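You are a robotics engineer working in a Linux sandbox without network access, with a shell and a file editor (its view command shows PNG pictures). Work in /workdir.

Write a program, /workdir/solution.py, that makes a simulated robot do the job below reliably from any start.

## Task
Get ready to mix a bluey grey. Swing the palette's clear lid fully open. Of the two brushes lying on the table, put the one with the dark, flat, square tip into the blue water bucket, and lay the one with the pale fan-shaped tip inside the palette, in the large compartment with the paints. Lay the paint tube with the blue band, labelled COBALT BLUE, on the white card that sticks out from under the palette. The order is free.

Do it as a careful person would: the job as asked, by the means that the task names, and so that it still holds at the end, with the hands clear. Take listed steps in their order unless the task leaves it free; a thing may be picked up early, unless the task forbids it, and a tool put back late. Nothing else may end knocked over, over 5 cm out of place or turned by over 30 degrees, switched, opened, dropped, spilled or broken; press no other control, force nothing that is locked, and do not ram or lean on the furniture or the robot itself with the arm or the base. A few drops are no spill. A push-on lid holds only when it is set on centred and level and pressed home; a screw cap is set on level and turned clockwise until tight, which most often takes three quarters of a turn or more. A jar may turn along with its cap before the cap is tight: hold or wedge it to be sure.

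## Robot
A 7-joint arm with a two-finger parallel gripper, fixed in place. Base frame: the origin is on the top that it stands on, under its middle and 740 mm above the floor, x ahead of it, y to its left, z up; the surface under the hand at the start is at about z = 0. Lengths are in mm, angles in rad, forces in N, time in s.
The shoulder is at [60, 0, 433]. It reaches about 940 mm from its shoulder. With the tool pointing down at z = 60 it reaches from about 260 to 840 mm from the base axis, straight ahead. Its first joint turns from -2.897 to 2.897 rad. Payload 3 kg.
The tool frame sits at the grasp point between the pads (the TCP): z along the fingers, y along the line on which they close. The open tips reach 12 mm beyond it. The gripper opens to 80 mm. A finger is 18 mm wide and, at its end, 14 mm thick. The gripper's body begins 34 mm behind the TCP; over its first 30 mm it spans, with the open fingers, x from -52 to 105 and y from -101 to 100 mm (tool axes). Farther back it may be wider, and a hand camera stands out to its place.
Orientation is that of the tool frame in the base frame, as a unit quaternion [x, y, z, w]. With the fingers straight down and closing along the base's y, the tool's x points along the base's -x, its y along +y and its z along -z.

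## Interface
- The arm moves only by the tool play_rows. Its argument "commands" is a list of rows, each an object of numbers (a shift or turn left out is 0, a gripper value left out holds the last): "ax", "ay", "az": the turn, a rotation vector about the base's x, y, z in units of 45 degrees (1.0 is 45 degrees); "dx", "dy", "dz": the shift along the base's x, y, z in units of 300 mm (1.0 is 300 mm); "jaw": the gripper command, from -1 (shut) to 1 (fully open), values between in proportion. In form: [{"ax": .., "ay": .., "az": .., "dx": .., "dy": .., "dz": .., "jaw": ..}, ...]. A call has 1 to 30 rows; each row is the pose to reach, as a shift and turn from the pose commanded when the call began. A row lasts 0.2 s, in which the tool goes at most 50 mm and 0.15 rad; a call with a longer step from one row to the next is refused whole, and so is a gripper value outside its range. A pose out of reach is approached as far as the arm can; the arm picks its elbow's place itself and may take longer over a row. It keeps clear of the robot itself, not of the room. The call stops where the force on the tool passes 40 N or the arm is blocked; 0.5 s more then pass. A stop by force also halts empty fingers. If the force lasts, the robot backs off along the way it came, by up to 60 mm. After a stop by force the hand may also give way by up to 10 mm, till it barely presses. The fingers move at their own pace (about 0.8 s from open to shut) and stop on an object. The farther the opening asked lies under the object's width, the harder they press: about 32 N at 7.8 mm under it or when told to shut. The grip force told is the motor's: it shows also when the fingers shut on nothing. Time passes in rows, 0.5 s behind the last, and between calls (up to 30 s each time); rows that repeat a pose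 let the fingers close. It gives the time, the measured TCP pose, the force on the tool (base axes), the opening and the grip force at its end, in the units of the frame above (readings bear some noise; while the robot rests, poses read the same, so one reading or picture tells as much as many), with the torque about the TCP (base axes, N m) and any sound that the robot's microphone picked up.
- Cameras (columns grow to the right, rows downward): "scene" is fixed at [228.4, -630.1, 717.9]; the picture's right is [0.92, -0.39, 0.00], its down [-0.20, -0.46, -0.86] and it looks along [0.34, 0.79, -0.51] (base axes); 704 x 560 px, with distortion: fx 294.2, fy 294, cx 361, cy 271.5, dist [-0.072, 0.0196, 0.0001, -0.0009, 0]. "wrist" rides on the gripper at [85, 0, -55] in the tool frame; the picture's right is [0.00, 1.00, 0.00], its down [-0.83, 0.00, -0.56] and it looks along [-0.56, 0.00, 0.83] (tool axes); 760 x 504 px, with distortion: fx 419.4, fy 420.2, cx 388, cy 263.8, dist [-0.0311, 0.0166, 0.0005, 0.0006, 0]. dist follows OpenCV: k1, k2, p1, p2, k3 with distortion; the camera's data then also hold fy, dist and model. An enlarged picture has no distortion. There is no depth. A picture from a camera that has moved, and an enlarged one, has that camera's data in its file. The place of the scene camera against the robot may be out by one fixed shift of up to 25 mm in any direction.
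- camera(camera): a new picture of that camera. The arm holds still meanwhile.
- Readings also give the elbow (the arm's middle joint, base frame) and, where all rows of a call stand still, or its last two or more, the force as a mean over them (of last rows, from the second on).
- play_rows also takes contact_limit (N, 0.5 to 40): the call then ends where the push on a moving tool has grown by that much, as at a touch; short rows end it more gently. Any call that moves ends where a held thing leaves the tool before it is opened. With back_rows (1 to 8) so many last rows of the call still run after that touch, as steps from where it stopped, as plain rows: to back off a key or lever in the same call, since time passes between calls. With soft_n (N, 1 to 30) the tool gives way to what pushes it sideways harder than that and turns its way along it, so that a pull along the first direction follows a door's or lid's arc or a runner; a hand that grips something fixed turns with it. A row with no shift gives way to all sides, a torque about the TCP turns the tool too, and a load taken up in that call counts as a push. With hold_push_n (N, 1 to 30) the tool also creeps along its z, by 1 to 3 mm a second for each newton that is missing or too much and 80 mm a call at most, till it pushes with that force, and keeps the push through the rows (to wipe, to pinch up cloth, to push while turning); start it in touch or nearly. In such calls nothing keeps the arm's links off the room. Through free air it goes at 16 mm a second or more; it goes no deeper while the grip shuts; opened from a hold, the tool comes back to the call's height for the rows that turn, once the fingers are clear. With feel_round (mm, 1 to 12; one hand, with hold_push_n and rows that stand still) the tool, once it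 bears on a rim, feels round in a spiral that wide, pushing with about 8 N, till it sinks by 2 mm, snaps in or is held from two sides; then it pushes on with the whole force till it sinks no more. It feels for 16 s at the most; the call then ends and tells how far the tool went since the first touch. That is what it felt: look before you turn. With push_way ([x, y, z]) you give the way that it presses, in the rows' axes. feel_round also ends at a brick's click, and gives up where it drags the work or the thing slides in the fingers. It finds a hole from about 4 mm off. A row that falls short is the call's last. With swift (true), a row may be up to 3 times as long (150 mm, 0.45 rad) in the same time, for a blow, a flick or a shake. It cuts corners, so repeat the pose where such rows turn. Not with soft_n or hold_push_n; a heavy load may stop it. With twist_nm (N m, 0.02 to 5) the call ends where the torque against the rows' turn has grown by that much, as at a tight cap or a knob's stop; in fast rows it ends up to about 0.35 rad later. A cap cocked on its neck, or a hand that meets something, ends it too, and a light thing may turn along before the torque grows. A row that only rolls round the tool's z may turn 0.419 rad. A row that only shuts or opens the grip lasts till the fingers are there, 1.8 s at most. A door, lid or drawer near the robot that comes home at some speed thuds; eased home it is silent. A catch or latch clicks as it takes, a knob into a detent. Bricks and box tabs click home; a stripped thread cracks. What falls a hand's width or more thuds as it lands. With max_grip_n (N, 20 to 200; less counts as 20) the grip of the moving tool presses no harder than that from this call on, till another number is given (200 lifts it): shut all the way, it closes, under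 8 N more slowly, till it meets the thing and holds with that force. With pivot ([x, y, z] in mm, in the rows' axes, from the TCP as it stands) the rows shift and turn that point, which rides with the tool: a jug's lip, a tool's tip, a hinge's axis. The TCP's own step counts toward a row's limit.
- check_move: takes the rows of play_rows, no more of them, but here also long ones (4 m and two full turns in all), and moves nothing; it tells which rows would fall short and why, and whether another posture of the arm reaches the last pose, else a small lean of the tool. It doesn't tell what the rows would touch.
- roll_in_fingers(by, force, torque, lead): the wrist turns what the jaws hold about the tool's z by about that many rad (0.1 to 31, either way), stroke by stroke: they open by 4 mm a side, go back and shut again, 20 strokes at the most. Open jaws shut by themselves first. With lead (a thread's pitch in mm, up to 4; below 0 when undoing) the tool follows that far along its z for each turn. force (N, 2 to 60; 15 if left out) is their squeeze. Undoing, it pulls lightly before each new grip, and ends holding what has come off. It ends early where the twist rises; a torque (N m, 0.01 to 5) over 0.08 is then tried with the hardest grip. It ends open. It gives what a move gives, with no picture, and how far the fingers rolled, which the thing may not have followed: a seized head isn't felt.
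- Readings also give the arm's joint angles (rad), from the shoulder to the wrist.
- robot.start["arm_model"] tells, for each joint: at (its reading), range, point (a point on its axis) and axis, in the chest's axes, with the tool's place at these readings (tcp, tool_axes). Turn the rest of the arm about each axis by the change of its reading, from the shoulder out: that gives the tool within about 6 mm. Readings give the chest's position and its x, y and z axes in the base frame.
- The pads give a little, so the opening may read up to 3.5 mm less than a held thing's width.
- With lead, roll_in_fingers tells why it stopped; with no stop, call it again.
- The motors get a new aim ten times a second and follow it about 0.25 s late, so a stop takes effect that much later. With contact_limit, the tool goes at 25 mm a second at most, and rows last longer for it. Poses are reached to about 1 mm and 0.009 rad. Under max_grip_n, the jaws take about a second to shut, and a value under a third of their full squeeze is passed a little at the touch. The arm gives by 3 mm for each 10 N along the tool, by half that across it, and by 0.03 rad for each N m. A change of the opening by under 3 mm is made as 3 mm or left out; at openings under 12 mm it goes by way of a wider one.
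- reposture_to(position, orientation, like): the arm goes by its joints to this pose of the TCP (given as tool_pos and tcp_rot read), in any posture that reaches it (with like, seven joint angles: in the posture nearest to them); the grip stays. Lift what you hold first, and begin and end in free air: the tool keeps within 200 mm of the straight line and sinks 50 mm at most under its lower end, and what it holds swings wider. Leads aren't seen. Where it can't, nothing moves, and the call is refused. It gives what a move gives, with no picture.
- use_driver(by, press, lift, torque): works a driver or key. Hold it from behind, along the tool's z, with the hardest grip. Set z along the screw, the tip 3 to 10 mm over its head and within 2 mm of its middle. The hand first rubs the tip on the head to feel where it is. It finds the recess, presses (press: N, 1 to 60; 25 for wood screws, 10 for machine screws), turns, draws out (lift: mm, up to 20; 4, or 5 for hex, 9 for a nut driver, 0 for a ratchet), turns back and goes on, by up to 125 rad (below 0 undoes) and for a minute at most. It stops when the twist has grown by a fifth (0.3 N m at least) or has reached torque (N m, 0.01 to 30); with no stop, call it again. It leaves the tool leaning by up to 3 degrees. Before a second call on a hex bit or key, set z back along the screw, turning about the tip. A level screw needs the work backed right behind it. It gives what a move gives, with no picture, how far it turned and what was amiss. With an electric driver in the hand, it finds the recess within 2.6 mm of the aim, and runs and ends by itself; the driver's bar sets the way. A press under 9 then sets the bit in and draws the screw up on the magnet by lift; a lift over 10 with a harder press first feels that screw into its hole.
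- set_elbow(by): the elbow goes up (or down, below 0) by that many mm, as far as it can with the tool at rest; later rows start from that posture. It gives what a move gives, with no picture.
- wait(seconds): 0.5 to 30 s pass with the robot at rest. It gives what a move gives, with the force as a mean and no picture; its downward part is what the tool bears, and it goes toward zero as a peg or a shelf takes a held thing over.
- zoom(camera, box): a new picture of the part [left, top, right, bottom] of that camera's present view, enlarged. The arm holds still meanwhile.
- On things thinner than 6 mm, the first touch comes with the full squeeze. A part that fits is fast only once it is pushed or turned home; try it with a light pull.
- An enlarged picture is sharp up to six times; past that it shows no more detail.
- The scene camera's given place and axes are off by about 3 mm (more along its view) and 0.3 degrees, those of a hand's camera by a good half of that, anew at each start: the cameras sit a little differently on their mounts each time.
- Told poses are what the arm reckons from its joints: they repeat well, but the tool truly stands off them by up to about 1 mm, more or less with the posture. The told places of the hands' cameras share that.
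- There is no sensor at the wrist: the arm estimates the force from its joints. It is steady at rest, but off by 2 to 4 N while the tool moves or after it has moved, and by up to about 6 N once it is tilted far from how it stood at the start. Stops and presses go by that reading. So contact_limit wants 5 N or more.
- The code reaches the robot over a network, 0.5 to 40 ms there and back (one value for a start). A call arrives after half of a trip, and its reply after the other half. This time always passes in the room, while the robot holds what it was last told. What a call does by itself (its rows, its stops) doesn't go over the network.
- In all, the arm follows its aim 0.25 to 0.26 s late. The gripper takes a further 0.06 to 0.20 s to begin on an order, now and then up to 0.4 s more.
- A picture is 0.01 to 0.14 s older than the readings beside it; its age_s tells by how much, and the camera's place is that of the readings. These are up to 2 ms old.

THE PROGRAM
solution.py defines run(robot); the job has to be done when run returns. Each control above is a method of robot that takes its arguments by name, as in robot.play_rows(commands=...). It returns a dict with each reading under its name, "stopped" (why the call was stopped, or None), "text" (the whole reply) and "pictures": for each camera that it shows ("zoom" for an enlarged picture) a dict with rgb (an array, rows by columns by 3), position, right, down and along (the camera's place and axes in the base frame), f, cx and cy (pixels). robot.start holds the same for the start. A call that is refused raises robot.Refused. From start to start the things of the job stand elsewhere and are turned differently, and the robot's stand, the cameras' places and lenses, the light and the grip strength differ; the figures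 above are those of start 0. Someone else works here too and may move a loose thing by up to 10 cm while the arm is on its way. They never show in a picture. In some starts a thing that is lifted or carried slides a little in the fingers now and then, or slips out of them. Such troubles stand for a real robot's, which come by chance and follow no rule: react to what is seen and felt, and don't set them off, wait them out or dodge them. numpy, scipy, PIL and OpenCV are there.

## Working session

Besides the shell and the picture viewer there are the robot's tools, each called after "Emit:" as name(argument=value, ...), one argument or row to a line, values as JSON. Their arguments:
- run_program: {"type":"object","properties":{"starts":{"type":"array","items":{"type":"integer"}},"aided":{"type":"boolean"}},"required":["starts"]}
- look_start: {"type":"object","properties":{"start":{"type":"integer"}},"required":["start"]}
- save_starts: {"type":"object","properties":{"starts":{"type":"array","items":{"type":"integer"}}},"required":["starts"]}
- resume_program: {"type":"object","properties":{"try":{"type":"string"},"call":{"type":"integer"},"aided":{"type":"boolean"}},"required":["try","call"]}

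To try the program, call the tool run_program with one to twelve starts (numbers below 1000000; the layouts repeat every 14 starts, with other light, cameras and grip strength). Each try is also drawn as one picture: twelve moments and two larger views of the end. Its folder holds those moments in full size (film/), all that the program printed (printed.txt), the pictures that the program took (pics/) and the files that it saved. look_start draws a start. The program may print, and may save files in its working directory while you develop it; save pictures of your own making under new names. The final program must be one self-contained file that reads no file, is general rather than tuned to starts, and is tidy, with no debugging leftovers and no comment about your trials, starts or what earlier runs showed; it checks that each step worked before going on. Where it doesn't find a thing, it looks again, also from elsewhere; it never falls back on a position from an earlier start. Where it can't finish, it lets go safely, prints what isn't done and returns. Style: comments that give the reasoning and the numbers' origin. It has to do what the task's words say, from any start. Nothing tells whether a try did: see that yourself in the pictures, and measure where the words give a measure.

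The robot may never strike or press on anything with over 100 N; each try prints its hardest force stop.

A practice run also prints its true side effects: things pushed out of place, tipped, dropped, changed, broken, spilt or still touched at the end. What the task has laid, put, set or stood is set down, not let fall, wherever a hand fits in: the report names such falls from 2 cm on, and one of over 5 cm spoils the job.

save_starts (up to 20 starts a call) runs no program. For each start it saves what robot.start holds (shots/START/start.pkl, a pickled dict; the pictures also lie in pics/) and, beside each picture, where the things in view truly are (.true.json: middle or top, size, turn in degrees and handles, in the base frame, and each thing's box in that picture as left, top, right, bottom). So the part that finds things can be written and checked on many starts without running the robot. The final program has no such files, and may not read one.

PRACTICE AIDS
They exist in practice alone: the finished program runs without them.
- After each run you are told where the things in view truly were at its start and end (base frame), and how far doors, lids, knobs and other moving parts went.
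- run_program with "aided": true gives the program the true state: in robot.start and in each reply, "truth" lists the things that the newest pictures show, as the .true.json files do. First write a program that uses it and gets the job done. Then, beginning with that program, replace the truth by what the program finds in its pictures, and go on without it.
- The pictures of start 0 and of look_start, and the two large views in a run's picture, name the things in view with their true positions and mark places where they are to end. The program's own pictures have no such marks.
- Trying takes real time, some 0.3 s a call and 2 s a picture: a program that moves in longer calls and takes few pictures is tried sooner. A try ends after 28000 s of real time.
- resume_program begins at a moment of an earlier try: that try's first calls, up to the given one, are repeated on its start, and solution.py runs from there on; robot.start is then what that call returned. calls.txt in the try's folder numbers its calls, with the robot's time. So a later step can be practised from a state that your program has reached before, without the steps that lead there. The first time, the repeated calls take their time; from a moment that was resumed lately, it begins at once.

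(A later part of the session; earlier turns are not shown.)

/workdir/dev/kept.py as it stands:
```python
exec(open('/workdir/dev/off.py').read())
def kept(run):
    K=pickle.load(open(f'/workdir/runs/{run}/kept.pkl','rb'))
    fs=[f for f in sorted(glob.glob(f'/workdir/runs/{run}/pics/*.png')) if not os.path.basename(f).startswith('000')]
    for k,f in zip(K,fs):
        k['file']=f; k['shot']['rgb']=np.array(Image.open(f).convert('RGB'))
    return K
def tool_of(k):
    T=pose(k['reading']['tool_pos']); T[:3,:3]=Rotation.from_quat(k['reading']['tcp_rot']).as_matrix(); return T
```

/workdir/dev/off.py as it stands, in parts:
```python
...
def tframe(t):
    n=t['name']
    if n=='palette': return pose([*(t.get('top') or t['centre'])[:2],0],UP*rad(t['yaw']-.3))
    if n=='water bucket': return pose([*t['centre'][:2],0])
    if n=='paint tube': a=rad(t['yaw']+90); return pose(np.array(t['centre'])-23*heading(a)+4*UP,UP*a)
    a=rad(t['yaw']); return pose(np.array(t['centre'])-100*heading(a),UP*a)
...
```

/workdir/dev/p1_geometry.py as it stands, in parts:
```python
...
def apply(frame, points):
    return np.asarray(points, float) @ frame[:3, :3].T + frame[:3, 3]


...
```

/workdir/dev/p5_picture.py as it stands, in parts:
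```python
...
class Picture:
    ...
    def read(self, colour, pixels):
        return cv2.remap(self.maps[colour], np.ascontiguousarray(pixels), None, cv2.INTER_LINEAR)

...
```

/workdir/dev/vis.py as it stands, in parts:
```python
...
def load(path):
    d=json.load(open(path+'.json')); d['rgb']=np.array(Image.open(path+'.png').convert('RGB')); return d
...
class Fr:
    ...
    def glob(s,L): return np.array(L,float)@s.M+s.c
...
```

```bash
cd /workdir; cat > dev/fin.py <<'E'
# fin.py RUNPREFIX : last true places seen in aided tries, in the palette's frame
exec(open('/workdir/dev/kept.py').read())
for r in sorted(glob.glob(f'/workdir/runs/{sys.argv[1]}_*')):
    K=pickle.load(open(r+'/kept.pkl','rb')); T=K[-1]['truth']; inv=np.linalg.inv(tframe(T['palette']))
    f=lambda n: apply(inv,T[n]['centre']).round().astype(int)
    print(r[-8:],'tube',f('paint tube'),'fan',f('fan stippler brush'),'flat: r',round(np.linalg.norm((f('flat brush')-f('water bucket'))[:2])),'z',f('flat brush')[2],'tilt',T['flat brush']['tilt'])
E
python3 dev/fin.py 030; python3 -c "
from PIL import Image
im=Image.open('/workdir/runs/030_start112/film.png'); print(im.size); w,h=im.size; im.crop((0,int(h*0.55),w,h)).resize((1100,int(1100*h*.45/w))).save('/workdir/tmp/m.png')"
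```

```text
start106 tube [   7 -197  161] fan [ -6  -5 162] flat: r 70 z 101 tilt 106
start107 tube [   4 -200  161] fan [ -8  -5 162] flat: r 72 z 101 tilt 105
start108 tube [   4 -200  161] fan [ -8  -5 162] flat: r 8 z 62 tilt 35
start109 tube [   6 -198  161] fan [ -8  -3 162] flat: r 5 z 61 tilt 34
start111 tube [  11 -198  161] fan [ -8  -1 162] flat: r 76 z 102 tilt 102
start112 tube [   7 -199  161] fan [ -5  -5 162] flat: r 13 z 63 tilt 144
start113 tube [  -5 -198  161] fan [ -9  -5 162] flat: r 71 z 101 tilt 105
start114 tube [   3 -198  161] fan [ -6  -1 162] flat: r 73 z 101 tilt 75
(1280, 1000)
```

View /workdir/tmp/m.png

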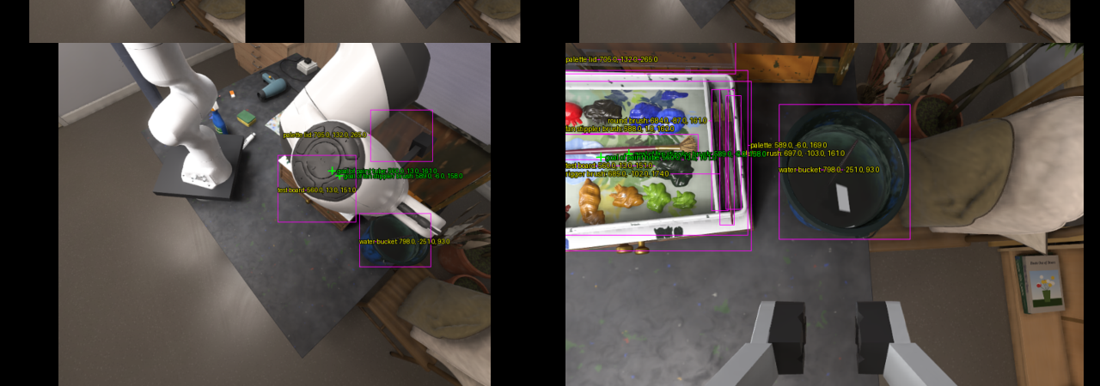

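```bash
cd /workdir; ls; ls dev; wc -l dev/*.py; cat dev/mk.sh; cat dev/head.py dev/trace.py
```

```text
dev
pics
runs
shots
solution.py
start0
tmp
base.py
ed.py
fin.py
head.py
kept.py
layouts.py
lg.sh
mk.sh
mont.py
off.py
p0_things.py
p1_geometry.py
p2_model.py
p3_room.py
p4_arm.py
p5_picture.py
p6_find.py
p7_survey.py
p8_handling.py
p9_job.py
pic.py
sum.sh
t_cover.py
t_plan.py
t_starts.py
trace.py
vis.py
x1.py
x2.py
x3.py
x4.py
x5.py
y1.py
y2.py
    88 dev/base.py
     5 dev/ed.py
     6 dev/fin.py
    11 dev/head.py
     9 dev/kept.py
     8 dev/layouts.py
    10 dev/mont.py
    37 dev/off.py
    30 dev/p0_things.py
    62 dev/p1_geometry.py
   125 dev/p2_model.py
   265 dev/p3_room.py
   155 dev/p4_arm.py
   208 dev/p5_picture.py
   171 dev/p6_find.py
   323 dev/p7_survey.py
   328 dev/p8_handling.py
   322 dev/p9_job.py
     7 dev/pic.py
    39 dev/t_cover.py
    19 dev/t_plan.py
    26 dev/t_starts.py
    34 dev/trace.py
    40 dev/vis.py
    16 dev/x1.py
    22 dev/x2.py
    19 dev/x3.py
    29 dev/x4.py
    26 dev/x5.py
   112 dev/y1.py
     5 dev/y2.py
  2557 total
#!/bin/bash
# mk.sh [extra files]: development build
cd /workdir; cat dev/head.py dev/trace.py dev/p[0-9]_*.py "$@" > solution.py; python3 -c "import ast;ast.parse(open('solution.py').read())"
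import copy
import functools
import itertools
from collections import namedtuple

import cv2
import numpy as np
from scipy import ndimage, optimize
from scipy.sparse.csgraph import dijkstra
from scipy.spatial.transform import Rotation

import pickle, time  #DEV
KNOWN = {'stopped', 'text', 'time', 'tool_pos', 'tcp_rot', 'force', 'torque', 'gripper_width', 'grip_force', 'joint angles', 'elbow', 'chest position', 'chest axes', 'truth', 'pictures', 'arm_model', 'stops so far'}
LOG = open('log.txt', 'w'); SEEN = {}; TRUTH = {}; NOW = [0]; KEPT = []
def log(*a): print(NOW[0], *a, file=LOG, flush=True)
def note_truth(o):
    ts = [t for t in o.get('truth', []) if 'centre' in t]
    for t in ts:
        n = t['name']
        if n == 'paint tube':
            if 'white' not in SEEN and t['yaw'] in (143, 98, -172): SEEN['white'] = np.array(t['centre'])
            if 'white' in SEEN and np.linalg.norm(SEEN['white'] - t['centre']) < 25: continue
        TRUTH[n] = t
def trace(arm, o):
    NOW[0] = o['time']; note_truth(o)
    extra = {k: v for k, v in o.items() if k not in KNOWN and not k.startswith(('joints allow', 'mean force', 'stopped in'))}
    if (o['stopped'] and 'as much as was asked' not in o['stopped']) or extra:
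        log('!', (o['stopped'] or '')[:60], str(extra)[:100], o['tool_pos'], o['force'], o['gripper_width'])
    for n in ('flat brush', 'fan stippler brush', 'paint tube', 'palette', 'water bucket'):
        if n not in TRUTH: continue
        t = TRUTH[n]; c = np.array(t['centre'])
        if arm.load is not None and np.linalg.norm(c - o['tool_pos']) < 130 and 'pal' not in n and 'wat' not in n: SEEN[n] = c; continue
        if n in SEEN and np.linalg.norm(c - SEEN[n]) > (12 if 'brush' in n else 4):
            log('MOVE', n[:7], SEEN[n].astype(int), '->', c.astype(int), t.get('yaw'), t.get('tilt')); SEEN[n] = c
        SEEN.setdefault(n, c)
def keep(arm, reply, camera):
    note_truth(reply); shot = dict(reply['pictures'][camera]); shot.pop('rgb')
    KEPT.append(dict(time=NOW[0], camera=camera, shot=shot, truth=dict(TRUTH), reading={k: v for k, v in arm.reading.items() if k not in ('pictures', 'truth', 'text')}, held=arm.load is not None))
    pickle.dump(KEPT, open('kept.pkl', 'wb'))
def off(name, frame):
    n = {'fan brush': 'fan stippler brush', 'bucket': 'water bucket'}.get(name, name)
    if n not in TRUTH or frame is None: return ''
    t = TRUTH[n]; mid = {'paint tube': (23, 0, -4), 'palette': (0, 0, 169), 'water bucket': (0, 0, 93)}.get(n, (100, 0, 0))
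    yaw = t['yaw'] + 90 * (n == 'paint tube'); d = (np.degrees(bearing(frame[:3, 0])) - yaw + 180) % 360 - 180
    return f"err {(apply(frame, mid) - t['centre']).round().astype(int)} yaw {d:.0f} pitch {np.degrees(np.arcsin(frame[2, 0])):.0f}/{t['tilt']}"
```

```bash
cd /workdir; cat dev/p0_things.py dev/p1_geometry.py dev/p2_model.py dev/p3_room.py
```

```text
# --------------------------------------------------------------------------------------
# The things' own measures (mm), taken from close pictures. The table is at z = 0.
# The frames of the card and of the palette's tray lie on the table under the tray's middle:
# x to the front (where the lid's tab is), y along the hinge towards the narrow compartment.
# --------------------------------------------------------------------------------------

CARD_Z = 153.0                                   # the card lies on a chest of drawers
CARD_X, CARD_Y = (-118.0, 127.0), (-226.5, 158.0)
TRAY_X, TRAY_Y, TRAY_RIM_Z = 107.0, 156.0, 186.0
TRAY_FLOOR_Z, PAINT_Z, DIVIDER_Y = 157.0, 166.0, 115.0
TABLE_FRONT, TABLE_END = 540.0, 410.0            # its edges in the card's x and y
PLATE = ((-192, 150), (-134, 220), (78, 100))    # the robot's mounting plate, in the base frame

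HINGE = (-113.0, 0.0, 166.0)
LID_LENGTH, LID_HALF_WIDTH = 229.0, 163.0        # from the hinge to the front skirt
LID_SKIRT, LID_TOP = 24.0, 38.0                  # over the hinge, with the lid shut
TAB_END, TAB_UNDERSIDE = 239.0, 26.0             # likewise from and over the hinge
LID_OPEN = np.radians(109)

BUCKET_HEIGHT, BUCKET_FLOOR_Z = 186.0, 5.0
BUCKET_FOOT, BUCKET_MOUTH, BUCKET_RIM = 76.0, 97.0, 108.0     # radii

# A brush's frame is at its handle's end, with x towards the bristles.
HANDLE, FERRULE, BRUSH = 146.0, 178.0, 200.0     # where each part ends
BALANCE = 112.0                                  # where it balances, by its shape
BRUSH_AXIS_Z = 4.0
# The tube's frame is in the middle of its blue band, with x towards the crimp.
TUBE_CAP, TUBE_CRIMP, TUBE_WIDTH, TUBE_AXIS_Z = -38.0, 76.0, 27.0, 12.0


# --------------------------------------------------------------------------------------
# Geometry. Poses are 4 x 4 matrices in the base frame; lengths are mm, angles rad.
# --------------------------------------------------------------------------------------

UP = np.array([0.0, 0.0, 1.0])
rad = np.radians


def unit(vector):
    vector = np.asarray(vector, float)
    return vector / np.linalg.norm(vector, axis=-1, keepdims=True)


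def heading(angle):
    """The level unit vector at this angle from the x axis."""
    return np.array([np.cos(angle), np.sin(angle), 0.0])


def bearing(vector):
    return np.arctan2(vector[1], vector[0])


def pose(position=(0, 0, 0), turn=(0, 0, 0)):
    """The pose with this origin, turned by this rotation vector."""
    result = np.eye(4)
    result[:3, :3] = cv2.Rodrigues(np.array(turn, float))[0]
    result[:3, 3] = position
    return result


def aimed(position, z, x):
    """The pose with this z axis whose x axis comes as near to the given one as it can."""
    z = unit(z)
    x = unit(np.asarray(x, float) - z * np.dot(x, z))
    result = np.eye(4)
    result[:3] = np.column_stack([x, np.cross(z, x), z, position])
    return result


def shifted(frame, by):
    result = np.array(frame)
    result[..., :3, 3] += by
    return result


def apply(frame, points):
    return np.asarray(points, float) @ frame[:3, :3].T + frame[:3, 3]


def turn_between(start, end):
    return Rotation.from_matrix(end[:3, :3] @ start[:3, :3].T).as_rotvec()


def interpolate(start, end, step, turn_step):
    """Evenly spaced poses on the straight way from start (left out) to end."""
    shift, turn = end[:3, 3] - start[:3, 3], turn_between(start, end)
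    count = int(max(np.linalg.norm(shift) / step, np.linalg.norm(turn) / turn_step)) + 1
    origin = shifted(start, -start[:3, 3])
    return [pose(start[:3, 3] + shift * part, turn * part) @ origin
            for part in np.arange(1, count + 1) / count]


# --------------------------------------------------------------------------------------
# The arm's kinematics and its shape as a set of balls, for many postures at once.
# --------------------------------------------------------------------------------------

TIP = 12.0            # the fingertips reach this far beyond the TCP
FINGER_HALF = 9.0     # half of a finger's width


def hand_balls(opening):
    """Balls (x, y, z, radius) in the tool frame that fill the hand and its camera."""
    balls = [(x, y, -46, 11) for x in (-9, 9) for y in np.linspace(-91, 91, 14)]
    balls += [(0, y, -68, 27) for y in np.linspace(-77, 77, 7)]
    balls += [(0, y, -95, 28) for y in (-72, -40, 40, 76)]
    balls += [(-42, y, z, 14) for y in (-9, 9) for z in (-57, -76)]     # box on the back
    balls += [(90, 0, -67, 19), (66, 0, -78, 10), (46, 0, -88, 10)]     # camera and stalk
    for side in (-1, 1):
        # A finger is 14 mm thick at its end and about 26 mm where it leaves the body.
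        for z, thickness in ((5, 14), (-4, 15), (-13, 21), (-22, 26), (-31, 26)):
            balls += [(x, side * (opening / 2 + thickness - 7), z, 7) for x in (-2.5, 2.5)]
    return np.array(balls, float)


class Kinematics:
    """The arm as robot.start["arm_model"] describes it."""

    def __init__(self, start):
        model = start["arm_model"]
        chest = aimed(start["chest position"], start["chest axes"][2], start["chest axes"][0])
        self.zero = np.array(model["at"])
        self.low, self.high = np.array(model["range"]).T
        self.points = apply(chest, model["point"])
        self.axes = unit(np.array(model["axis"]) @ chest[:3, :3].T)
        self.tool_at_zero = chest @ aimed(model["tcp"], model["tool_axes"][2],
                                          model["tool_axes"][0])
        self.shoulder = self.points[1]
        self.twists = np.zeros((7, 4, 4))
        for twist, point, axis in zip(self.twists, self.points, self.axes):
            twist[:3, :3] = np.cross(np.eye(3), axis)
            twist[:3, 3] = np.cross(point, axis)
        self.links, self.balls = self._link_balls()

    def _link_balls(self):
        """Strings of balls along the links; the radii are read off pictures of the arm."""
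        _, shoulder, upper, elbow, wrist, _, flange = self.points
        a = self.axes
        forearm = wrist - a[4] * np.dot(wrist - elbow, a[4])
        housing = flange + a[6] * np.dot(wrist - flange, a[6])
        tool = self.tool_at_zero
        strings = [  # link, from, to, radius, number of balls
            (1, shoulder - 65 * a[1], shoulder + 65 * a[1], 68, 3),
            (2, shoulder + 90 * a[2], upper - 60 * a[2], 68, 4),
            (3, elbow - 55 * a[3], elbow + 55 * a[3], 62, 3),
            (4, forearm + 40 * a[4], forearm + 140 * a[4], 60, 3),
            (4, forearm + 190 * a[4] + 35 * a[5], wrist + 85 * a[5], 46, 6),
            (5, wrist, wrist + 45 * a[5], 58, 2),
            (5, housing - 35 * a[6], housing + 20 * a[6], 54, 2),
            (6, apply(tool, (0, 0, -150)), apply(tool, (0, 0, -118)), 46, 2),
            (6, apply(tool, (0, -42, -133)), apply(tool, (0, -64, -133)), 30, 2)]
        links, balls = [], []
        for link, first, last, radius, count in strings:
            for centre in np.linspace(first, last, count):
                links.append(link)
                balls.append([*centre, radius])
        return np.array(links), np.array(balls)

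    def motions(self, postures):
        """How each link has moved since the model's readings: (postures, 7, 4, 4)."""
        angles = (np.atleast_2d(postures) - self.zero)[:, :, None, None]
        moves = (np.eye(4) + np.sin(angles) * self.twists
                 + (1 - np.cos(angles)) * (self.twists @ self.twists))
        for joint in range(1, 7):
            moves[:, joint] = moves[:, joint - 1] @ moves[:, joint]
        return moves

    def tool(self, postures):
        return self.motions(postures)[:, 6] @ self.tool_at_zero

    def shape(self, postures, carried):
        """Centres of the links' balls and of those carried in the tool frame, and radii."""
        moves = self.motions(postures)
        own = moves[:, self.links]
        arm = np.einsum("nbij,bj->nbi", own[..., :3, :3], self.balls[:, :3]) + own[..., :3, 3]
        tools = moves[:, 6] @ self.tool_at_zero
        hand = carried[:, :3] @ tools[:, :3, :3].transpose(0, 2, 1) + tools[:, None, :3, 3]
        return np.concatenate([arm, hand], axis=1), np.r_[self.balls[:, 3], carried[:, 3]]

    def slack(self, postures):
        """The least distance of any joint from the ends of its range."""
        return np.minimum(postures - self.low, self.high - postures).min(axis=-1)

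    def solve(self, targets, seeds, rounds=60, centring=0.0):
        """Damped least squares from each seed; gives the postures and which of them arrived.

        With centring, the spare seventh freedom draws the joints away from their limits.
        """
        postures = np.array(seeds, float)
        middle, half = (self.high + self.low) / 2, (self.high - self.low) / 2
        arrived = np.zeros(len(postures), bool)
        busy = np.arange(len(postures))
        for round_ in range(rounds):
            moves = self.motions(postures[busy])
            tools = moves[:, 6] @ self.tool_at_zero
            turn = targets[busy, :3, :3] @ tools[:, :3, :3].transpose(0, 2, 1)
            # 300 mm count as much as 1 rad, which is about the arm's lever.
            error = np.hstack([(targets[busy, :3, 3] - tools[:, :3, 3]) / 300,
                               Rotation.from_matrix(turn).as_rotvec()])
            near = np.abs(error).max(axis=1) < 2e-3
            drawing = centring > 0 and round_ < rounds // 2
            if not drawing:
                arrived[busy[near]] = True
                busy, moves, tools, error = busy[~near], moves[~near], tools[~near], error[~near]
                if not len(busy):
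                    break
            axes = np.einsum("njab,jb->nja", moves[..., :3, :3], self.axes)
            points = np.einsum("njab,jb->nja", moves[..., :3, :3], self.points) + moves[..., :3, 3]
            columns = np.concatenate([np.cross(axes, tools[:, None, :3, 3] - points) / 300, axes], 2)
            drift = -centring * drawing * ((postures[busy] - middle) / half) ** 5
            error -= np.einsum("nj,njk->nk", drift, columns)
            normal = columns.transpose(0, 2, 1) @ columns + 1e-3 * np.eye(6)
            step = drift + (columns @ np.linalg.solve(normal, error[..., None]))[..., 0]
            step /= np.maximum(1, np.abs(step).max(axis=1, keepdims=True) / 0.4)
            postures[busy] = np.clip(postures[busy] + step, self.low + 0.03, self.high - 0.03)
        return postures, arrived


# --------------------------------------------------------------------------------------
# What the arm has to keep clear of, and the search for postures and ways that do.
# --------------------------------------------------------------------------------------

def box(frame, xs, ys, zs):
    """The signed distance from a box that is given by its spans in a frame."""
    spans = np.array([xs, ys, zs], float)
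    middle, half = apply(frame, spans.mean(axis=1)), np.ptp(spans, axis=1) / 2

    def distance(points):
        x, y, z = (np.abs((points - middle) @ frame[:3, :3]) - half).T
        outside = np.maximum(x, 0) ** 2 + np.maximum(y, 0) ** 2 + np.maximum(z, 0) ** 2
        return np.sqrt(outside) + np.minimum(np.maximum(np.maximum(x, y), z), 0)
    return distance


def turned_shape(centre, *outline):
    """The distance from a round thing; outline: (radius, z, radius, z, half thickness) lines."""
    def distance(points):
        radius = np.hypot(points[:, 0] - centre[0], points[:, 1] - centre[1])
        least = np.inf
        for r0, z0, r1, z1, half in outline:
            dr, dz = r1 - r0, z1 - z0
            part = np.clip(((radius - r0) * dr + (points[:, 2] - z0) * dz) / (dr**2 + dz**2), 0, 1)
            gap = np.hypot(radius - r0 - part * dr, points[:, 2] - z0 - part * dz) - half
            least = np.minimum(least, gap)
        return least
    return distance


def lid_frame(tray, angle):
    """The lid's frame: on the hinge, x towards the tab, z through the lid's top."""
    return tray @ pose(HINGE, (0, -angle, 0))


class Room:
    """Named solids, each a function that gives the distances of points from it."""

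    def __init__(self, kinematics):
        base = np.eye(4)
        # The robot's own column is 88 mm in radius, and its controller keeps 15 mm off it.
        self.column = turned_shape(kinematics.shoulder, (0, 130, 0, 400, 105))
        self.solids = {
            "table": lambda points: points[:, 2],
            "plate": box(base, *PLATE),
            "pedestal": turned_shape((0, 0), (115, 0, 115, 80, 10), (0, 40, 80, 40, 40)),
            "post": turned_shape((-170, 165), (0, 100, 0, 1200, 45))}

    def set_furniture(self, card):
        """The chest under the card, the easel behind it and the cluttered ends of the table."""
        self.solids.update(
            chest=box(card, (-130, 114), (CARD_Y[0], 163), (0, CARD_Z - 4)),
            card=box(card, CARD_X, CARD_Y, (CARD_Z - 4, CARD_Z)),
            knobs=box(card, (0, 144), (-45, -20), (18, 108)),
            easel=box(card, (-700, -183), (-110, 420), (0, 420)),
            canvas=box(card, (-700, -178), (-160, 460), (405, 1200)),
            clutter_behind=box(card, (-700, -330), (-1200, 0), (0, 300)),
            clutter_beside=box(card, (-700, 205), (-1200, -605), (0, 230)),
            chair=box(card, (-700, 260), (520, 1200), (0, 330)))

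    def set_palette(self, tray, lid_angles):
        """The tray, and its lid at each of the angles at which it may stand."""
        xs, ys, zs = (-TRAY_X, TRAY_X), (-TRAY_Y, TRAY_Y), (CARD_Z, TRAY_RIM_Z)
        parts = [box(tray, xs, ys, (CARD_Z, TRAY_FLOOR_Z)),
                 box(tray, (TRAY_X - 6, TRAY_X), ys, zs),
                 box(tray, (-TRAY_X, 6 - TRAY_X), ys, zs),
                 box(tray, xs, (-TRAY_Y, 6 - TRAY_Y), zs),
                 box(tray, xs, (DIVIDER_Y - 3, TRAY_Y), zs),
                 box(tray, (60, 125), (125, 145), (180, 196))]    # a brush handle juts out here
        leaves = [box(lid_frame(tray, angle), (-5, TAB_END), (-LID_HALF_WIDTH, LID_HALF_WIDTH),
                      (LID_SKIRT, LID_TOP)) for angle in lid_angles]
        self.solids["tray"] = lambda points: np.min([part(points) for part in parts], axis=0)
        self.solids["lid"] = lambda points: np.min([leaf(points) for leaf in leaves], axis=0)

    def set_bucket(self, centre):
        """Its wall, its rim, and all round it the place where its wire handle may hang."""
        lip = BUCKET_HEIGHT - 6
        self.solids["bucket"] = turned_shape(
            centre, (BUCKET_FOOT - 2, 0, BUCKET_MOUTH + 2, lip, 4),
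            (BUCKET_MOUTH + 5, lip, BUCKET_RIM - 2, lip - 14, 6), (116, 160, 100, 90, 6))

    def distance(self, points, names=None):
        """The least distance of each point from the named solids, or from all of them."""
        points = np.asarray(points, float)
        gaps = [solid(points.reshape(-1, 3)) for name, solid in self.solids.items()
                if names is None or name in names]
        return np.min(gaps, axis=0).reshape(points.shape[:-1])

    def standing(self):
        """The names of all solids but the table."""
        return self.solids.keys() - {"table"}

    def hides(self, eyes, points):
        """Whether something opaque stands on the line from each eye to its point."""
        lines = np.linspace(*np.broadcast_arrays(eyes, points), 80)[:-2]
        return self.distance(lines, self.solids.keys() - {"lid"}).min(axis=0) < 0


LINK_BERTH = 10.0     # the links are modelled more coarsely than the hand, and the elbow drifts
WAY_BERTH = 30.0      # kept from everything on the way between two places of work
LOOSE_HEIGHT = 40.0   # a tube of paint is 30 mm high
SAME_POSTURE = (0.3, 0.3, 0.3, 0.08, 0.3, 0.3, 0.3)     # the elbow alone sets the reach
JOINT_SWEEP = (1.5, 1.5, 1, 1, 0.7, 0.7, 0.4)      # roughly how much of the arm each joint moves


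class Planner:
    def __init__(self, kinematics):
        self.kinematics = kinematics
        self.room = Room(kinematics)
        self.random = np.random.default_rng(0)
        self.refused = []        # postures that the arm's controller would not go to

    def clearance(self, postures, carried, ignore=()):
        """For each posture, the least gap to the room and between the arm's own parts.

        The solids in ignore are ignored by the fingers and what they hold only. Balls with a
        negative radius mark where a held thing might swing to; they may brush the table.
        """
        postures = np.atleast_2d(postures)
        if len(postures) > 400:
            return np.concatenate([self.clearance(part, carried, ignore)
                                   for part in np.array_split(postures, len(postures) // 200)])
        centres, radii = self.kinematics.shape(postures, carried)
        links = np.r_[self.kinematics.links, np.full(len(carried), 7)]
        working = np.r_[np.zeros(len(self.kinematics.links), bool), carried[:, 2] > -35]
        padded = radii + LINK_BERTH * (links < 6)
        points = centres.reshape(-1, 3)
        gaps = self.room.column(points).reshape(len(postures), -1) - padded
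        least = gaps[:, links >= 4].min(axis=1)
        for name, solid in self.room.solids.items():
            gaps = solid(points).reshape(len(postures), -1) - padded
            counted = (links > 1) & ~(working & (name in ignore) | (radii < 0) & (name == "table"))
            least = np.minimum(least, gaps[:, counted].min(axis=1))
        # The hand can fold back onto the upper arm, the elbow and the forearm. It always
        # stands close to the forearm's end, so this gap is counted twice as wide.
        outer, inner = links == 7, links <= 4
        apart = np.linalg.norm(centres[:, outer, None] - centres[:, None, inner], axis=-1)
        apart -= radii[outer, None] + radii[None, inner]
        return np.minimum(least, 2 * apart.min(axis=(1, 2)) + 10)

    def seeds(self, targets, present):
        """Starting postures for each target: the present one and elbow-up ones facing it."""
        wrists = targets[:, :3, 3] - 210 * targets[:, :3, 2] - self.kinematics.shoulder
        family = [(0, 0.2, 0, 1.9, 0, 1.1, -0.8), (0, 0.2, 0, 1.9, 0, 1.1, 1.5),
                  (0, 0.2, 0, 1.9, 0, 1.1, -3.0), (-0.2, 0.4, 0, 1.9, 1.5, 1.2, 0),
                  (0.2, 0.4, 0, 1.9, -1.5, 1.2, -1.5)]
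        seeds = np.tile(np.vstack([family, present]), (len(targets), 1, 1))
        seeds[:, :-1, 0] += np.arctan2(wrists[:, 1], wrists[:, 0])[:, None]
        return np.clip(seeds, self.kinematics.low + 0.1, self.kinematics.high - 0.1)

    def follow(self, tracks, key, present, carried, ignore=(), berth=2.0):
        """Postures that take the tool along tracks (candidates, waypoints, 4, 4).

        The hardest waypoint, key, is solved first. From there the joints move as little as
        they can, as the arm's own controller moves them. Gives for each solution the index
        of its track, its postures and a cost for its nearness to obstacles and joint limits.
        """
        kinematics = self.kinematics
        if not len(tracks):
            return np.zeros(0, int), np.zeros((0, 1, 7)), np.zeros(0)
        tracks = np.array(tracks)
        seeds = self.seeds(tracks[:, key], present)
        index = np.repeat(np.arange(len(tracks)), seeds.shape[1])
        found, good = kinematics.solve(tracks[index, key], seeds.reshape(-1, 7), centring=0.3)
        _, distinct = np.unique(np.c_[index, np.round(found / 0.5)][good], axis=0,
                                return_index=True)
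        index, found = index[good][distinct], found[good][distinct]
        count = tracks.shape[1]
        key %= count
        postures = np.repeat(found[:, None], count, axis=1)
        gap = np.full(len(index), np.inf)
        for at in [key, *range(key - 1, -1, -1), *range(key + 1, count)]:
            if not len(index):
                break
            before = postures[:, at + np.sign(key - at)]
            postures[:, at], good = kinematics.solve(tracks[index, at], before, rounds=25)
            good &= np.abs(postures[:, at] - before).max(axis=1) < 0.7
            good &= kinematics.slack(postures[:, at]) > 0.08
            for posture in self.refused:
                good &= np.any(np.abs(postures[:, at] - posture) > SAME_POSTURE, axis=1)
            gap = np.minimum(gap, self.clearance(postures[:, at], carried, ignore))
            good &= gap > berth
            index, postures, gap = index[good], postures[good], gap[good]
        slack = kinematics.slack(postures).min(axis=1)
        # Below about 0.75 rad the elbow is nearly straight and the tool's path gets unsteady.
        stretch = np.maximum(0, 0.95 - postures[:, :, 3].min(axis=1))
        cost = (4 * np.maximum(0, 0.35 - slack) + 3 * stretch
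                + 2 * np.exp(-(gap - berth) / 10) + 0.3 * np.abs(postures[:, key, 2]))
        return index, postures, cost

    def way(self, start, goal, carried, risk=None, barred=()):
        """Postures from start to goal between which the joints can go straight, or None.

        A lazily checked road map. risk rates tool positions that the way should shun, and it
        keeps away from the barred postures.
        """
        kinematics = self.kinematics
        ends = np.array([start, goal])

        def gaps(postures):
            """To the room, and to the layer on the table in which small things lie."""
            lowest = kinematics.shape(postures, carried[carried[:, 3] > 0])[0][..., 2].min(axis=1)
            return np.c_[self.clearance(postures, carried), lowest - LOOSE_HEIGHT]

        end_gaps, end_tools = gaps(ends), kinematics.tool(ends)

        def passable(postures):
            # Near its ends the way may be as tight as they are; the berth grows from there.
            travelled = np.abs(postures[:, None] - ends).max(axis=2)
            needed = (end_gaps - 3 + 60 * travelled[..., None]).min(axis=1)
            good = np.all(gaps(postures) >= np.minimum(WAY_BERTH, needed), axis=1)
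            for posture in barred:
                good &= np.abs(postures - posture).max(axis=1) > np.minimum(0.2, travelled.min(1) / 2)
            return good

        # Good places to pass: over and behind each end, and folded up near the robot's own axis.
        backed = np.array([shifted(tool, up * UP - back * tool[:3, 2]) for tool in end_tools
                           for up in (0, 60, 130, 220) for back in (0, 80)])
        backed, good = kinematics.solve(backed, np.repeat(ends, 8, axis=0))
        folded = [(turn, lean, 0, bend, 0, 1.4, roll) for turn, *_, roll in np.linspace(*ends, 4)
                  for lean, bend in ((-0.5, 2.0), (-0.3, 2.5))]
        fresh = passes = np.vstack([backed[good], folded])
        if risk is not None:       # then also beside and below each end
            beside = np.array([shifted(tool, out * heading(turn) - down * UP) for tool in end_tools
                               for out, down in ((130, 0), (260, 0), (200, 80), (220, 170))
                               for turn in rad(np.arange(0, 360, 45))])
            beside, good = kinematics.solve(beside, np.repeat(ends, 32, axis=0), rounds=25)
            fresh = np.vstack([fresh, beside[good]])
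        nodes, clear, blocked = ends, set(), set()
        # Later rounds scatter their postures more widely, and prefer short stretches.
        for spread, power in ((0.15, 1), (0.3, 1.6), (0.6, 2.5)):
            pairs = self.random.choice(np.vstack([ends, passes]), (int(100 * power), 2))
            mixed = pairs[:, 0] + self.random.random((len(pairs), 1)) * np.diff(pairs, axis=1)[:, 0]
            fresh = np.vstack([fresh, mixed + self.random.normal(0, spread, mixed.shape)])
            fresh = fresh[kinematics.slack(fresh) > 0.08]
            nodes, fresh = np.vstack([nodes, fresh[passable(fresh)]]), fresh[:0]
            lengths = np.linalg.norm((nodes[:, None] - nodes) * JOINT_SWEEP, axis=2) ** power
            if risk is not None:
                first, second = np.triu_indices(len(nodes))
                rated = np.zeros_like(lengths)
                for part in (1 / 6, 1 / 2, 5 / 6):
                    between = nodes[first] + part * (nodes[second] - nodes[first])
                    rated[first, second] += risk(kinematics.tool(between)) / 3
                lengths *= 1 + np.maximum(rated, rated.T)
            lengths += 0.25                      # each halt costs a little
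            for a, b in blocked:
                lengths[a, b] = lengths[b, a] = np.inf
            for _ in range(int(60 * power**2)):
                _, previous = dijkstra(lengths, indices=1, return_predecessors=True)
                if previous[0] < 0:
                    break
                chain = [0]
                while chain[-1] != 1:
                    chain.append(previous[chain[-1]])
                for a, b in set(zip(chain, chain[1:])) - clear:
                    steps = int(np.abs(nodes[a] - nodes[b]).max() / 0.025) + 2
                    if not passable(np.linspace(nodes[a], nodes[b], steps)).all():
                        blocked.add((a, b))
                        lengths[a, b] = lengths[b, a] = np.inf
                        break
                    clear.add((a, b))
                else:
                    return nodes[chain]
        return None
```

```bash
cd /workdir; cat dev/p4_arm.py dev/p5_picture.py
```

```text
# --------------------------------------------------------------------------------------
# Moving the arm.
# --------------------------------------------------------------------------------------

class Setback(Exception):
    """A step did not go as planned; the thing has to be looked for again."""


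class Lost(Setback):
    """Trying again would not help."""


class Arm:
    def __init__(self, robot):
        self.robot = robot
        self.reading = robot.start
        self.kinematics = Kinematics(robot.start)
        self.planner = Planner(self.kinematics)
        self.load = None          # balls in the tool frame for the thing held, if any
        self.camera_shift = np.zeros(3)     # of the hand's camera from its told place
        self.least_width = 0.0    # an opening under this tells that the thing is gone

    @property
    def tool(self):
        result = pose(self.reading["tool_pos"])
        result[:3, :3] = Rotation.from_quat(self.reading["tcp_rot"]).as_matrix()
        return result

    @property
    def posture(self):
        return np.array(self.reading["joint angles"], float)

    @property
    def width(self):
        return max(0.0, self.reading["gripper_width"])

    def carried(self):
        """The hand, its load, and where that would hang if it swung down between the pads."""
        if self.load is None:
            return hand_balls(self.width)
        balls = [hand_balls(self.width), self.load]
        for swing in rad([-60, -40, -20, 20, 40, 60]):
            swung = apply(pose(turn=(0, swing, 0)), self.load[:, :3])
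            lower = swung[:, 2] > self.load[:, 2] + 15
            balls.append(np.c_[swung[lower], np.full(lower.sum(), 10 - WAY_BERTH)])
        return np.vstack(balls)

    def _take(self, reply):
        """Notes a reply's readings; gives why the call was stopped, or None."""
        self.reading = reply
        trace(self, reply)  #DEV
        stopped = reply["stopped"]
        if self.load is not None and (self.width < self.least_width
                                      or "left the tool" in (stopped or "")):
            self.load = None
            raise Setback("it slipped out of the fingers")
        return stopped

    def _rows(self, poses, opening=None):
        # Rows count from the commanded pose, which is the measured one to about 1 mm.
        here, rows = self.tool, []
        if self.load is not None:
            opening = 0          # said anew each time, since a stop by force can slacken the grip
        for target in poses:
            values = np.r_[(target[:3, 3] - here[:3, 3]) / 300, turn_between(here, target) / rad(45)]
            row = dict(zip(("dx", "dy", "dz", "ax", "ay", "az"), values.tolist()))
            if opening is not None:
                row["jaw"] = opening / 40 - 1
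            rows.append(row)
        return rows

    def glide(self, targets, step=25.0, **options):
        """Goes straight through the targets, step mm to a row; gives why it stopped, or None."""
        poses = [self.tool]
        for target in targets:
            poses += interpolate(poses[-1], target, step, min(0.12, step / 150))
        for first in range(1, len(poses), 30):
            stopped = self._take(self.robot.play_rows(
                commands=self._rows(poses[first:first + 30]), **options))
            if "out of reach, approached as far as the arm can" in self.reading:
                self.planner.refused.append(self.posture)
                raise Setback("the arm could not follow its track")
            if stopped:
                return stopped
        return None

    def can_follow(self, plan):
        """Asks the arm, which stands at the plan's start, whether it can go along its track."""
        reply = self.robot.check_move(commands=self._rows(plan.track))
        if "would fall short" in reply:
            log('SHORT', reply["would fall short"])  #DEV
            self.planner.refused.append(plan.postures[-1])
            return False
        return True

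    def set_opening(self, opening, **options):
        self._take(self.robot.play_rows(commands=self._rows([self.tool], opening), **options))

    def wait(self, seconds):
        self._take(self.robot.wait(seconds=seconds))

    def travel(self, goal, risk=None):
        """Goes to a posture along a clear way, in hops short enough to be straight."""
        barred = []
        for _ in range(5):
            way = self.planner.way(self.posture, goal, self.carried(), risk, barred)
            if way is None:
                raise Setback("no clear way was found")
            for posture in self._hops(way):
                if self._hop(posture):
                    break
            else:
                return
            if np.linalg.norm(self.reading["force"]) > 15:
                break
            barred.append((self.posture + posture) / 2)
        raise Setback("the arm was stopped on its way")

    def _hops(self, way):
        for first, last in zip(way, way[1:]):
            tcp = self.kinematics.tool(np.linspace(first, last, 12))[:, :3, 3]
            length = np.linalg.norm(np.diff(tcp, axis=0), axis=1).sum()
            count = int(max(length / 280, np.abs(last - first)[:6].max() / 0.9)) + 1
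            yield from np.linspace(first, last, count + 1)[1:]

    def _hop(self, posture, halvings=2):
        """Gives why the arm was stopped, or None. Near a straight wrist it may refuse a hop
        that it does make in halves."""
        target = self.kinematics.tool(posture)[0]
        try:
            return self._take(self.robot.reposture_to(
                position=target[:3, 3].tolist(), like=posture.tolist(),
                orientation=Rotation.from_matrix(target[:3, :3]).as_quat().tolist()))
        except self.robot.Refused as refusal:
            log("REFUSED", halvings, self.posture.round(2), posture.round(2))  #DEV
            if not halvings:
                return str(refusal)
        return (self._hop((self.posture + posture) / 2, halvings - 1)
                or self._hop(posture, halvings - 1))

    def picture(self, camera):
        reply = self.robot.camera(camera=camera)
        keep(self, reply, camera)  #DEV
        picture = self.masked(reply["pictures"][camera])
        if camera == "wrist":
            picture.origin += self.camera_shift @ picture.axes
        return picture

    def masked(self, shot):
        """A picture taken in the present posture, with what the arm hides marked in it."""
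        centres, radii = self.kinematics.shape(self.posture, hand_balls(self.width))
        hand = slice(len(self.kinematics.links), None)
        centres[0, hand] = apply(self.tool, hand_balls(self.width)[:, :3])   # read, not modelled
        return Picture(shot).blocked_by(centres[0], radii)


# --------------------------------------------------------------------------------------
# Pictures, and the fitting of a thing's outline to them.
# --------------------------------------------------------------------------------------

LIGHT, CRIMSON, GOLD, BLUE, GREEN, TINT = range(6)      # what a picture is read for
SURROUNDINGS = 1400.0      # the arm's reach, a brush's length and a bucket's width


def ramp(values, low, high):
    return np.clip((values - low) / (high - low), 0, 1)


def colour_maps(rgb):
    """How light, crimson, ... each pixel is. Colours are ratios, so exposure drops out."""
    logs = np.log(cv2.GaussianBlur(rgb.astype(np.float32), (0, 0), 0.7) + 10)
    tints = logs - logs.mean(axis=2, keepdims=True)
    # The table, the card and the robot are grey or white: the commonest tint is the cast.
    samples, cast = tints[::4, ::4].reshape(-1, 3), np.zeros(3, np.float32)
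    for width in (0.12, 0.08, 0.05, 0.04):
        near = samples[np.abs(samples - cast).max(axis=1) < width]
        cast = np.median(near, axis=0) if len(near) else cast
    red, green, blue = np.moveaxis(tints - cast, 2, 0)
    # Crimson has more blue than green in it; wood, brass and orange paint have less.
    return [logs.mean(axis=2) / 0.6,
            ramp(red - green, 0.08, 0.45) * ramp(blue - green, -0.08, 0.04),
            ramp(red - blue, 0.10, 0.45) * ramp(green - blue, 0.04, 0.20),
            ramp(blue - (red + green) / 2, 0.15, 0.60) * ramp(blue - green, 0.0, 0.2),
            ramp(green - red, 0.0, 0.20),
            (blue - red) / 0.25]


class Picture:
    def __init__(self, shot):
        self.origin = np.array(shot["position"], float)
        left, _, right = np.linalg.svd([shot["right"], shot["down"], shot["along"]])
        self.axes = left @ right
        self.focal = np.array([shot["f"], shot.get("fy", shot["f"])], float)
        self.centre = np.array([shot["cx"], shot["cy"]], float)
        self.dist = np.array(shot.get("dist", [0] * 5), float)
        self.maps = [np.ascontiguousarray(map_, np.float32) for map_ in colour_maps(shot["rgb"])]
        self.open = np.ones(shot["rgb"].shape[:2], np.uint8)     # 0 where the view is blocked

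    def project(self, points):
        """Pixels of points; those behind or far beside the camera land outside the picture."""
        x, y, depth = np.moveaxis((points - self.origin) @ self.axes.T, -1, 0)
        x, y = x / np.maximum(depth, 1), y / np.maximum(depth, 1)
        square = np.minimum(x * x + y * y, 4)
        k1, k2, p1, p2, k3 = self.dist
        radial = 1 + square * (k1 + square * (k2 + square * k3))
        bent = np.stack([x * radial + 2 * p1 * x * y + p2 * (square + 2 * x * x),
                         y * radial + 2 * p2 * x * y + p1 * (square + 2 * y * y)], axis=-1)
        bent[(depth < 1) | (square >= 4)] = -9
        return (bent * self.focal + self.centre).astype(np.float32)

    def rays(self, pixels):
        matrix = np.vstack([np.c_[np.diag(self.focal), self.centre], UP])
        flat = cv2.undistortPoints(np.array(pixels, float).reshape(-1, 1, 2), matrix, self.dist)
        return unit(np.c_[flat[:, 0], np.ones(len(flat))] @ self.axes)

    def ground(self, pixels, height):
        """The points at this height that these pixels show; very far ones above the horizon."""
        rays = self.rays(pixels)
        return self.origin + rays * (self.origin[2] - height) / np.maximum(-rays[:, 2:], 1e-3)

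    def nearby(self, pixels, height):
        """Like ground, but only those points that lie within the arm's surroundings."""
        points = self.ground(pixels, height) if len(pixels) else np.zeros((0, 3))
        return points[np.linalg.norm(points, axis=1) < SURROUNDINGS]

    def blocked_by(self, centres, radii):
        """A copy in which what these balls cover counts as unseen."""
        result = copy.copy(self)
        result.open = self.open.copy()
        x, y, depth = ((centres - self.origin) @ self.axes.T).T
        for pixel, radius, ahead, off in zip(self.project(centres), radii, depth, np.hypot(x, y)):
            if ahead > radius and off < 2 * ahead:
                size = self.focal[0] * radius / np.sqrt(ahead**2 - radius**2)
                cv2.circle(result.open, (int(pixel[0]), int(pixel[1])), int(size) + 2, 0, -1)
        return result

    def shows(self, pixels):
        return cv2.remap(self.open, np.ascontiguousarray(pixels), None, cv2.INTER_NEAREST)

    def read(self, colour, pixels):
        return cv2.remap(self.maps[colour], np.ascontiguousarray(pixels), None, cv2.INTER_LINEAR)

    def patches(self, colour, threshold, least_area):
        """The pixels of each connected patch of a colour, the largest patch first."""
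        mask = (cv2.GaussianBlur(self.maps[colour], (0, 0), 1.0) > threshold) & (self.open > 0)
        labels, _ = ndimage.label(mask, np.ones((3, 3)))
        patches = [np.argwhere(labels[span] == number + 1)[:, ::-1] + (span[1].start, span[0].start)
                   for number, span in enumerate(ndimage.find_objects(labels))]
        return sorted((patch for patch in patches if len(patch) >= least_area), key=len)[::-1]


def edge(first, last, outward, colour, weight=1.0, count=4, depth=30.0):
    """Spots along an edge on whose inner side there is more of a colour, for depth mm."""
    parts = (np.arange(count)[:, None] + 0.5) / count
    return [[*spot, *unit(outward), depth, colour, weight]
            for spot in np.add(first, parts * np.subtract(last, first))]


def flanks(first, last, colour, weight=1.0, count=4):
    """The edges to both sides of the x axis; first and last are (x, half width, z)."""
    run, rise = last[0] - first[0], last[1] - first[1]
    return [spot for side in (1, -1) for spot in edge(
        np.multiply(first, (1, side, 1)), np.multiply(last, (1, side, 1)), (-rise, side * run, 0),
        colour, weight, count, depth=(first[1] + last[1]) / 2)]


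def ring(centre, radius, colour, weight=1.0, count=6, depth=None):
    """The edge of a level disc."""
    return [[*np.add(centre, radius * heading(angle)), *heading(angle), depth or radius, colour,
             weight] for angle in np.arange(count) * 2 * np.pi / count]


class Outline:
    """A thing's edges in its own frame. A thing that is round about its x or z axis (round_about
    0 or 2) shows its outline across the line of sight, from wherever it is seen."""

    def __init__(self, spots, round_about=None):
        spots = np.array(spots)
        self.points, self.outward = spots[:, :3], spots[:, 3:6]
        self.depths, self.colours, self.weights = spots[:, 6:].T
        self.middle = self.points.mean(axis=0)
        self.round_about = round_about

    def _facing(self, frames, origin):
        turns = frames[:, :3, :3]
        if self.round_about is None:
            return turns
        axis, sight = turns[:, :, self.round_about], origin - frames[:, :3, 3]
        towards = unit(sight - axis * np.sum(sight * axis, axis=1, keepdims=True))
        x, z = (axis, towards) if self.round_about == 0 else (towards, axis)
        return np.stack([x, np.cross(z, x), z], axis=2)

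    def match(self, pictures, frames, spread):
        """How well the edges show at each frame (up to 1), and the share of them in view.

        Each edge is read spread mm, and at least 1.5 pixels, to either side of it.
        """
        frames = np.reshape(frames, (-1, 4, 4))
        total, in_view = np.zeros((2, len(frames)))
        for picture in pictures:
            turns = self._facing(frames, picture.origin).transpose(0, 2, 1)
            points, outward = self.points @ turns + frames[:, None, :3, 3], self.outward @ turns
            sight = points - picture.origin
            distance = np.linalg.norm(sight, axis=2)
            across = np.sqrt(np.maximum(0.1, 1 - (np.sum(sight * outward, axis=2) / distance)**2))
            offset = np.maximum(spread, 1.5 * distance / picture.focal[0] / across)
            inner = picture.project(points - outward * np.minimum(offset, self.depths)[..., None])
            outer = picture.project(points + outward * offset[..., None])
            seen = picture.shows(inner) & picture.shows(outer)
            for colour in np.unique(self.colours).astype(int):
                own = self.colours == colour
                step = picture.read(colour, inner[:, own]) - picture.read(colour, outer[:, own])
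                total += (np.clip(step, -1, 1) * seen[:, own]) @ self.weights[own]
            in_view += seen @ np.abs(self.weights)
        whole = np.abs(self.weights).sum() * len(pictures)
        return total / whole, in_view / whole

    def fit(self, pictures, frame, freedom, spreads):
        """Improves a frame by random trials that close in on the best ones.

        freedom tells how far off it may be, as shifts along and turns about its own axes.
        Gives the frame, its match and the share in view.
        """
        random = np.random.default_rng(0)
        mean, scatter = np.zeros(6), np.diag(np.array(freedom, float))

        def moved(changes):
            moves = np.tile(np.eye(4), (len(changes), 1, 1))
            moves[:, :3, :3] = Rotation.from_rotvec(changes[:, 3:]).as_matrix()
            moves[:, :3, 3] = changes[:, :3] + self.middle - moves[:, :3, :3] @ self.middle
            return frame @ moves

        for spread in spreads:
            noise = random.normal(size=(60 * np.count_nonzero(freedom), 6))
            changes = mean + noise @ scatter.T
            order = np.argsort(-self.match(pictures, moved(changes), spread)[0])
            best = noise[order[:len(order) // 8]]
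            mean = mean + scatter @ best.mean(axis=0)
            scatter = scatter @ np.linalg.cholesky(0.8 * np.cov(best.T) + 0.2 * np.eye(6))
        frame = moved(mean[None])[0]
        match, in_view = self.match(pictures, frame, spreads[-1])
        return frame, match[0], in_view[0]

    def search(self, pictures, guesses, freedom, spreads, tries=4):
        """Fits the most promising of many guesses that differ; the best result comes first."""
        guesses, results = np.reshape(guesses, (-1, 4, 4)), []
        matches = np.concatenate([np.zeros(0)] + [
            self.match(pictures, guesses[first:first + 2000], spreads[0])[0]
            for first in range(0, len(guesses), 2000)])
        while len(results) < tries and np.any(matches > 0):
            chosen = guesses[np.argmax(matches)]
            results.append(self.fit(pictures, chosen, freedom, spreads))
            matches[(np.linalg.norm(guesses[:, :3, 3] - chosen[:3, 3], axis=1) < 30)
                    & (guesses[:, :3, 0] @ chosen[:3, 0] > 0.95)] = 0
        return sorted(results, key=lambda result: -result[1])


def turned_about(places, anchor, turns):
    """Level frames, turned every way, that have their point anchor at one of the places."""
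    rounds = np.array([pose(turn=UP * angle) @ pose(np.negative(anchor))
                       for angle in np.arange(turns) * 2 * np.pi / turns])
    return np.reshape([shifted(rounds, place) for place in places], (-1, 4, 4))
```

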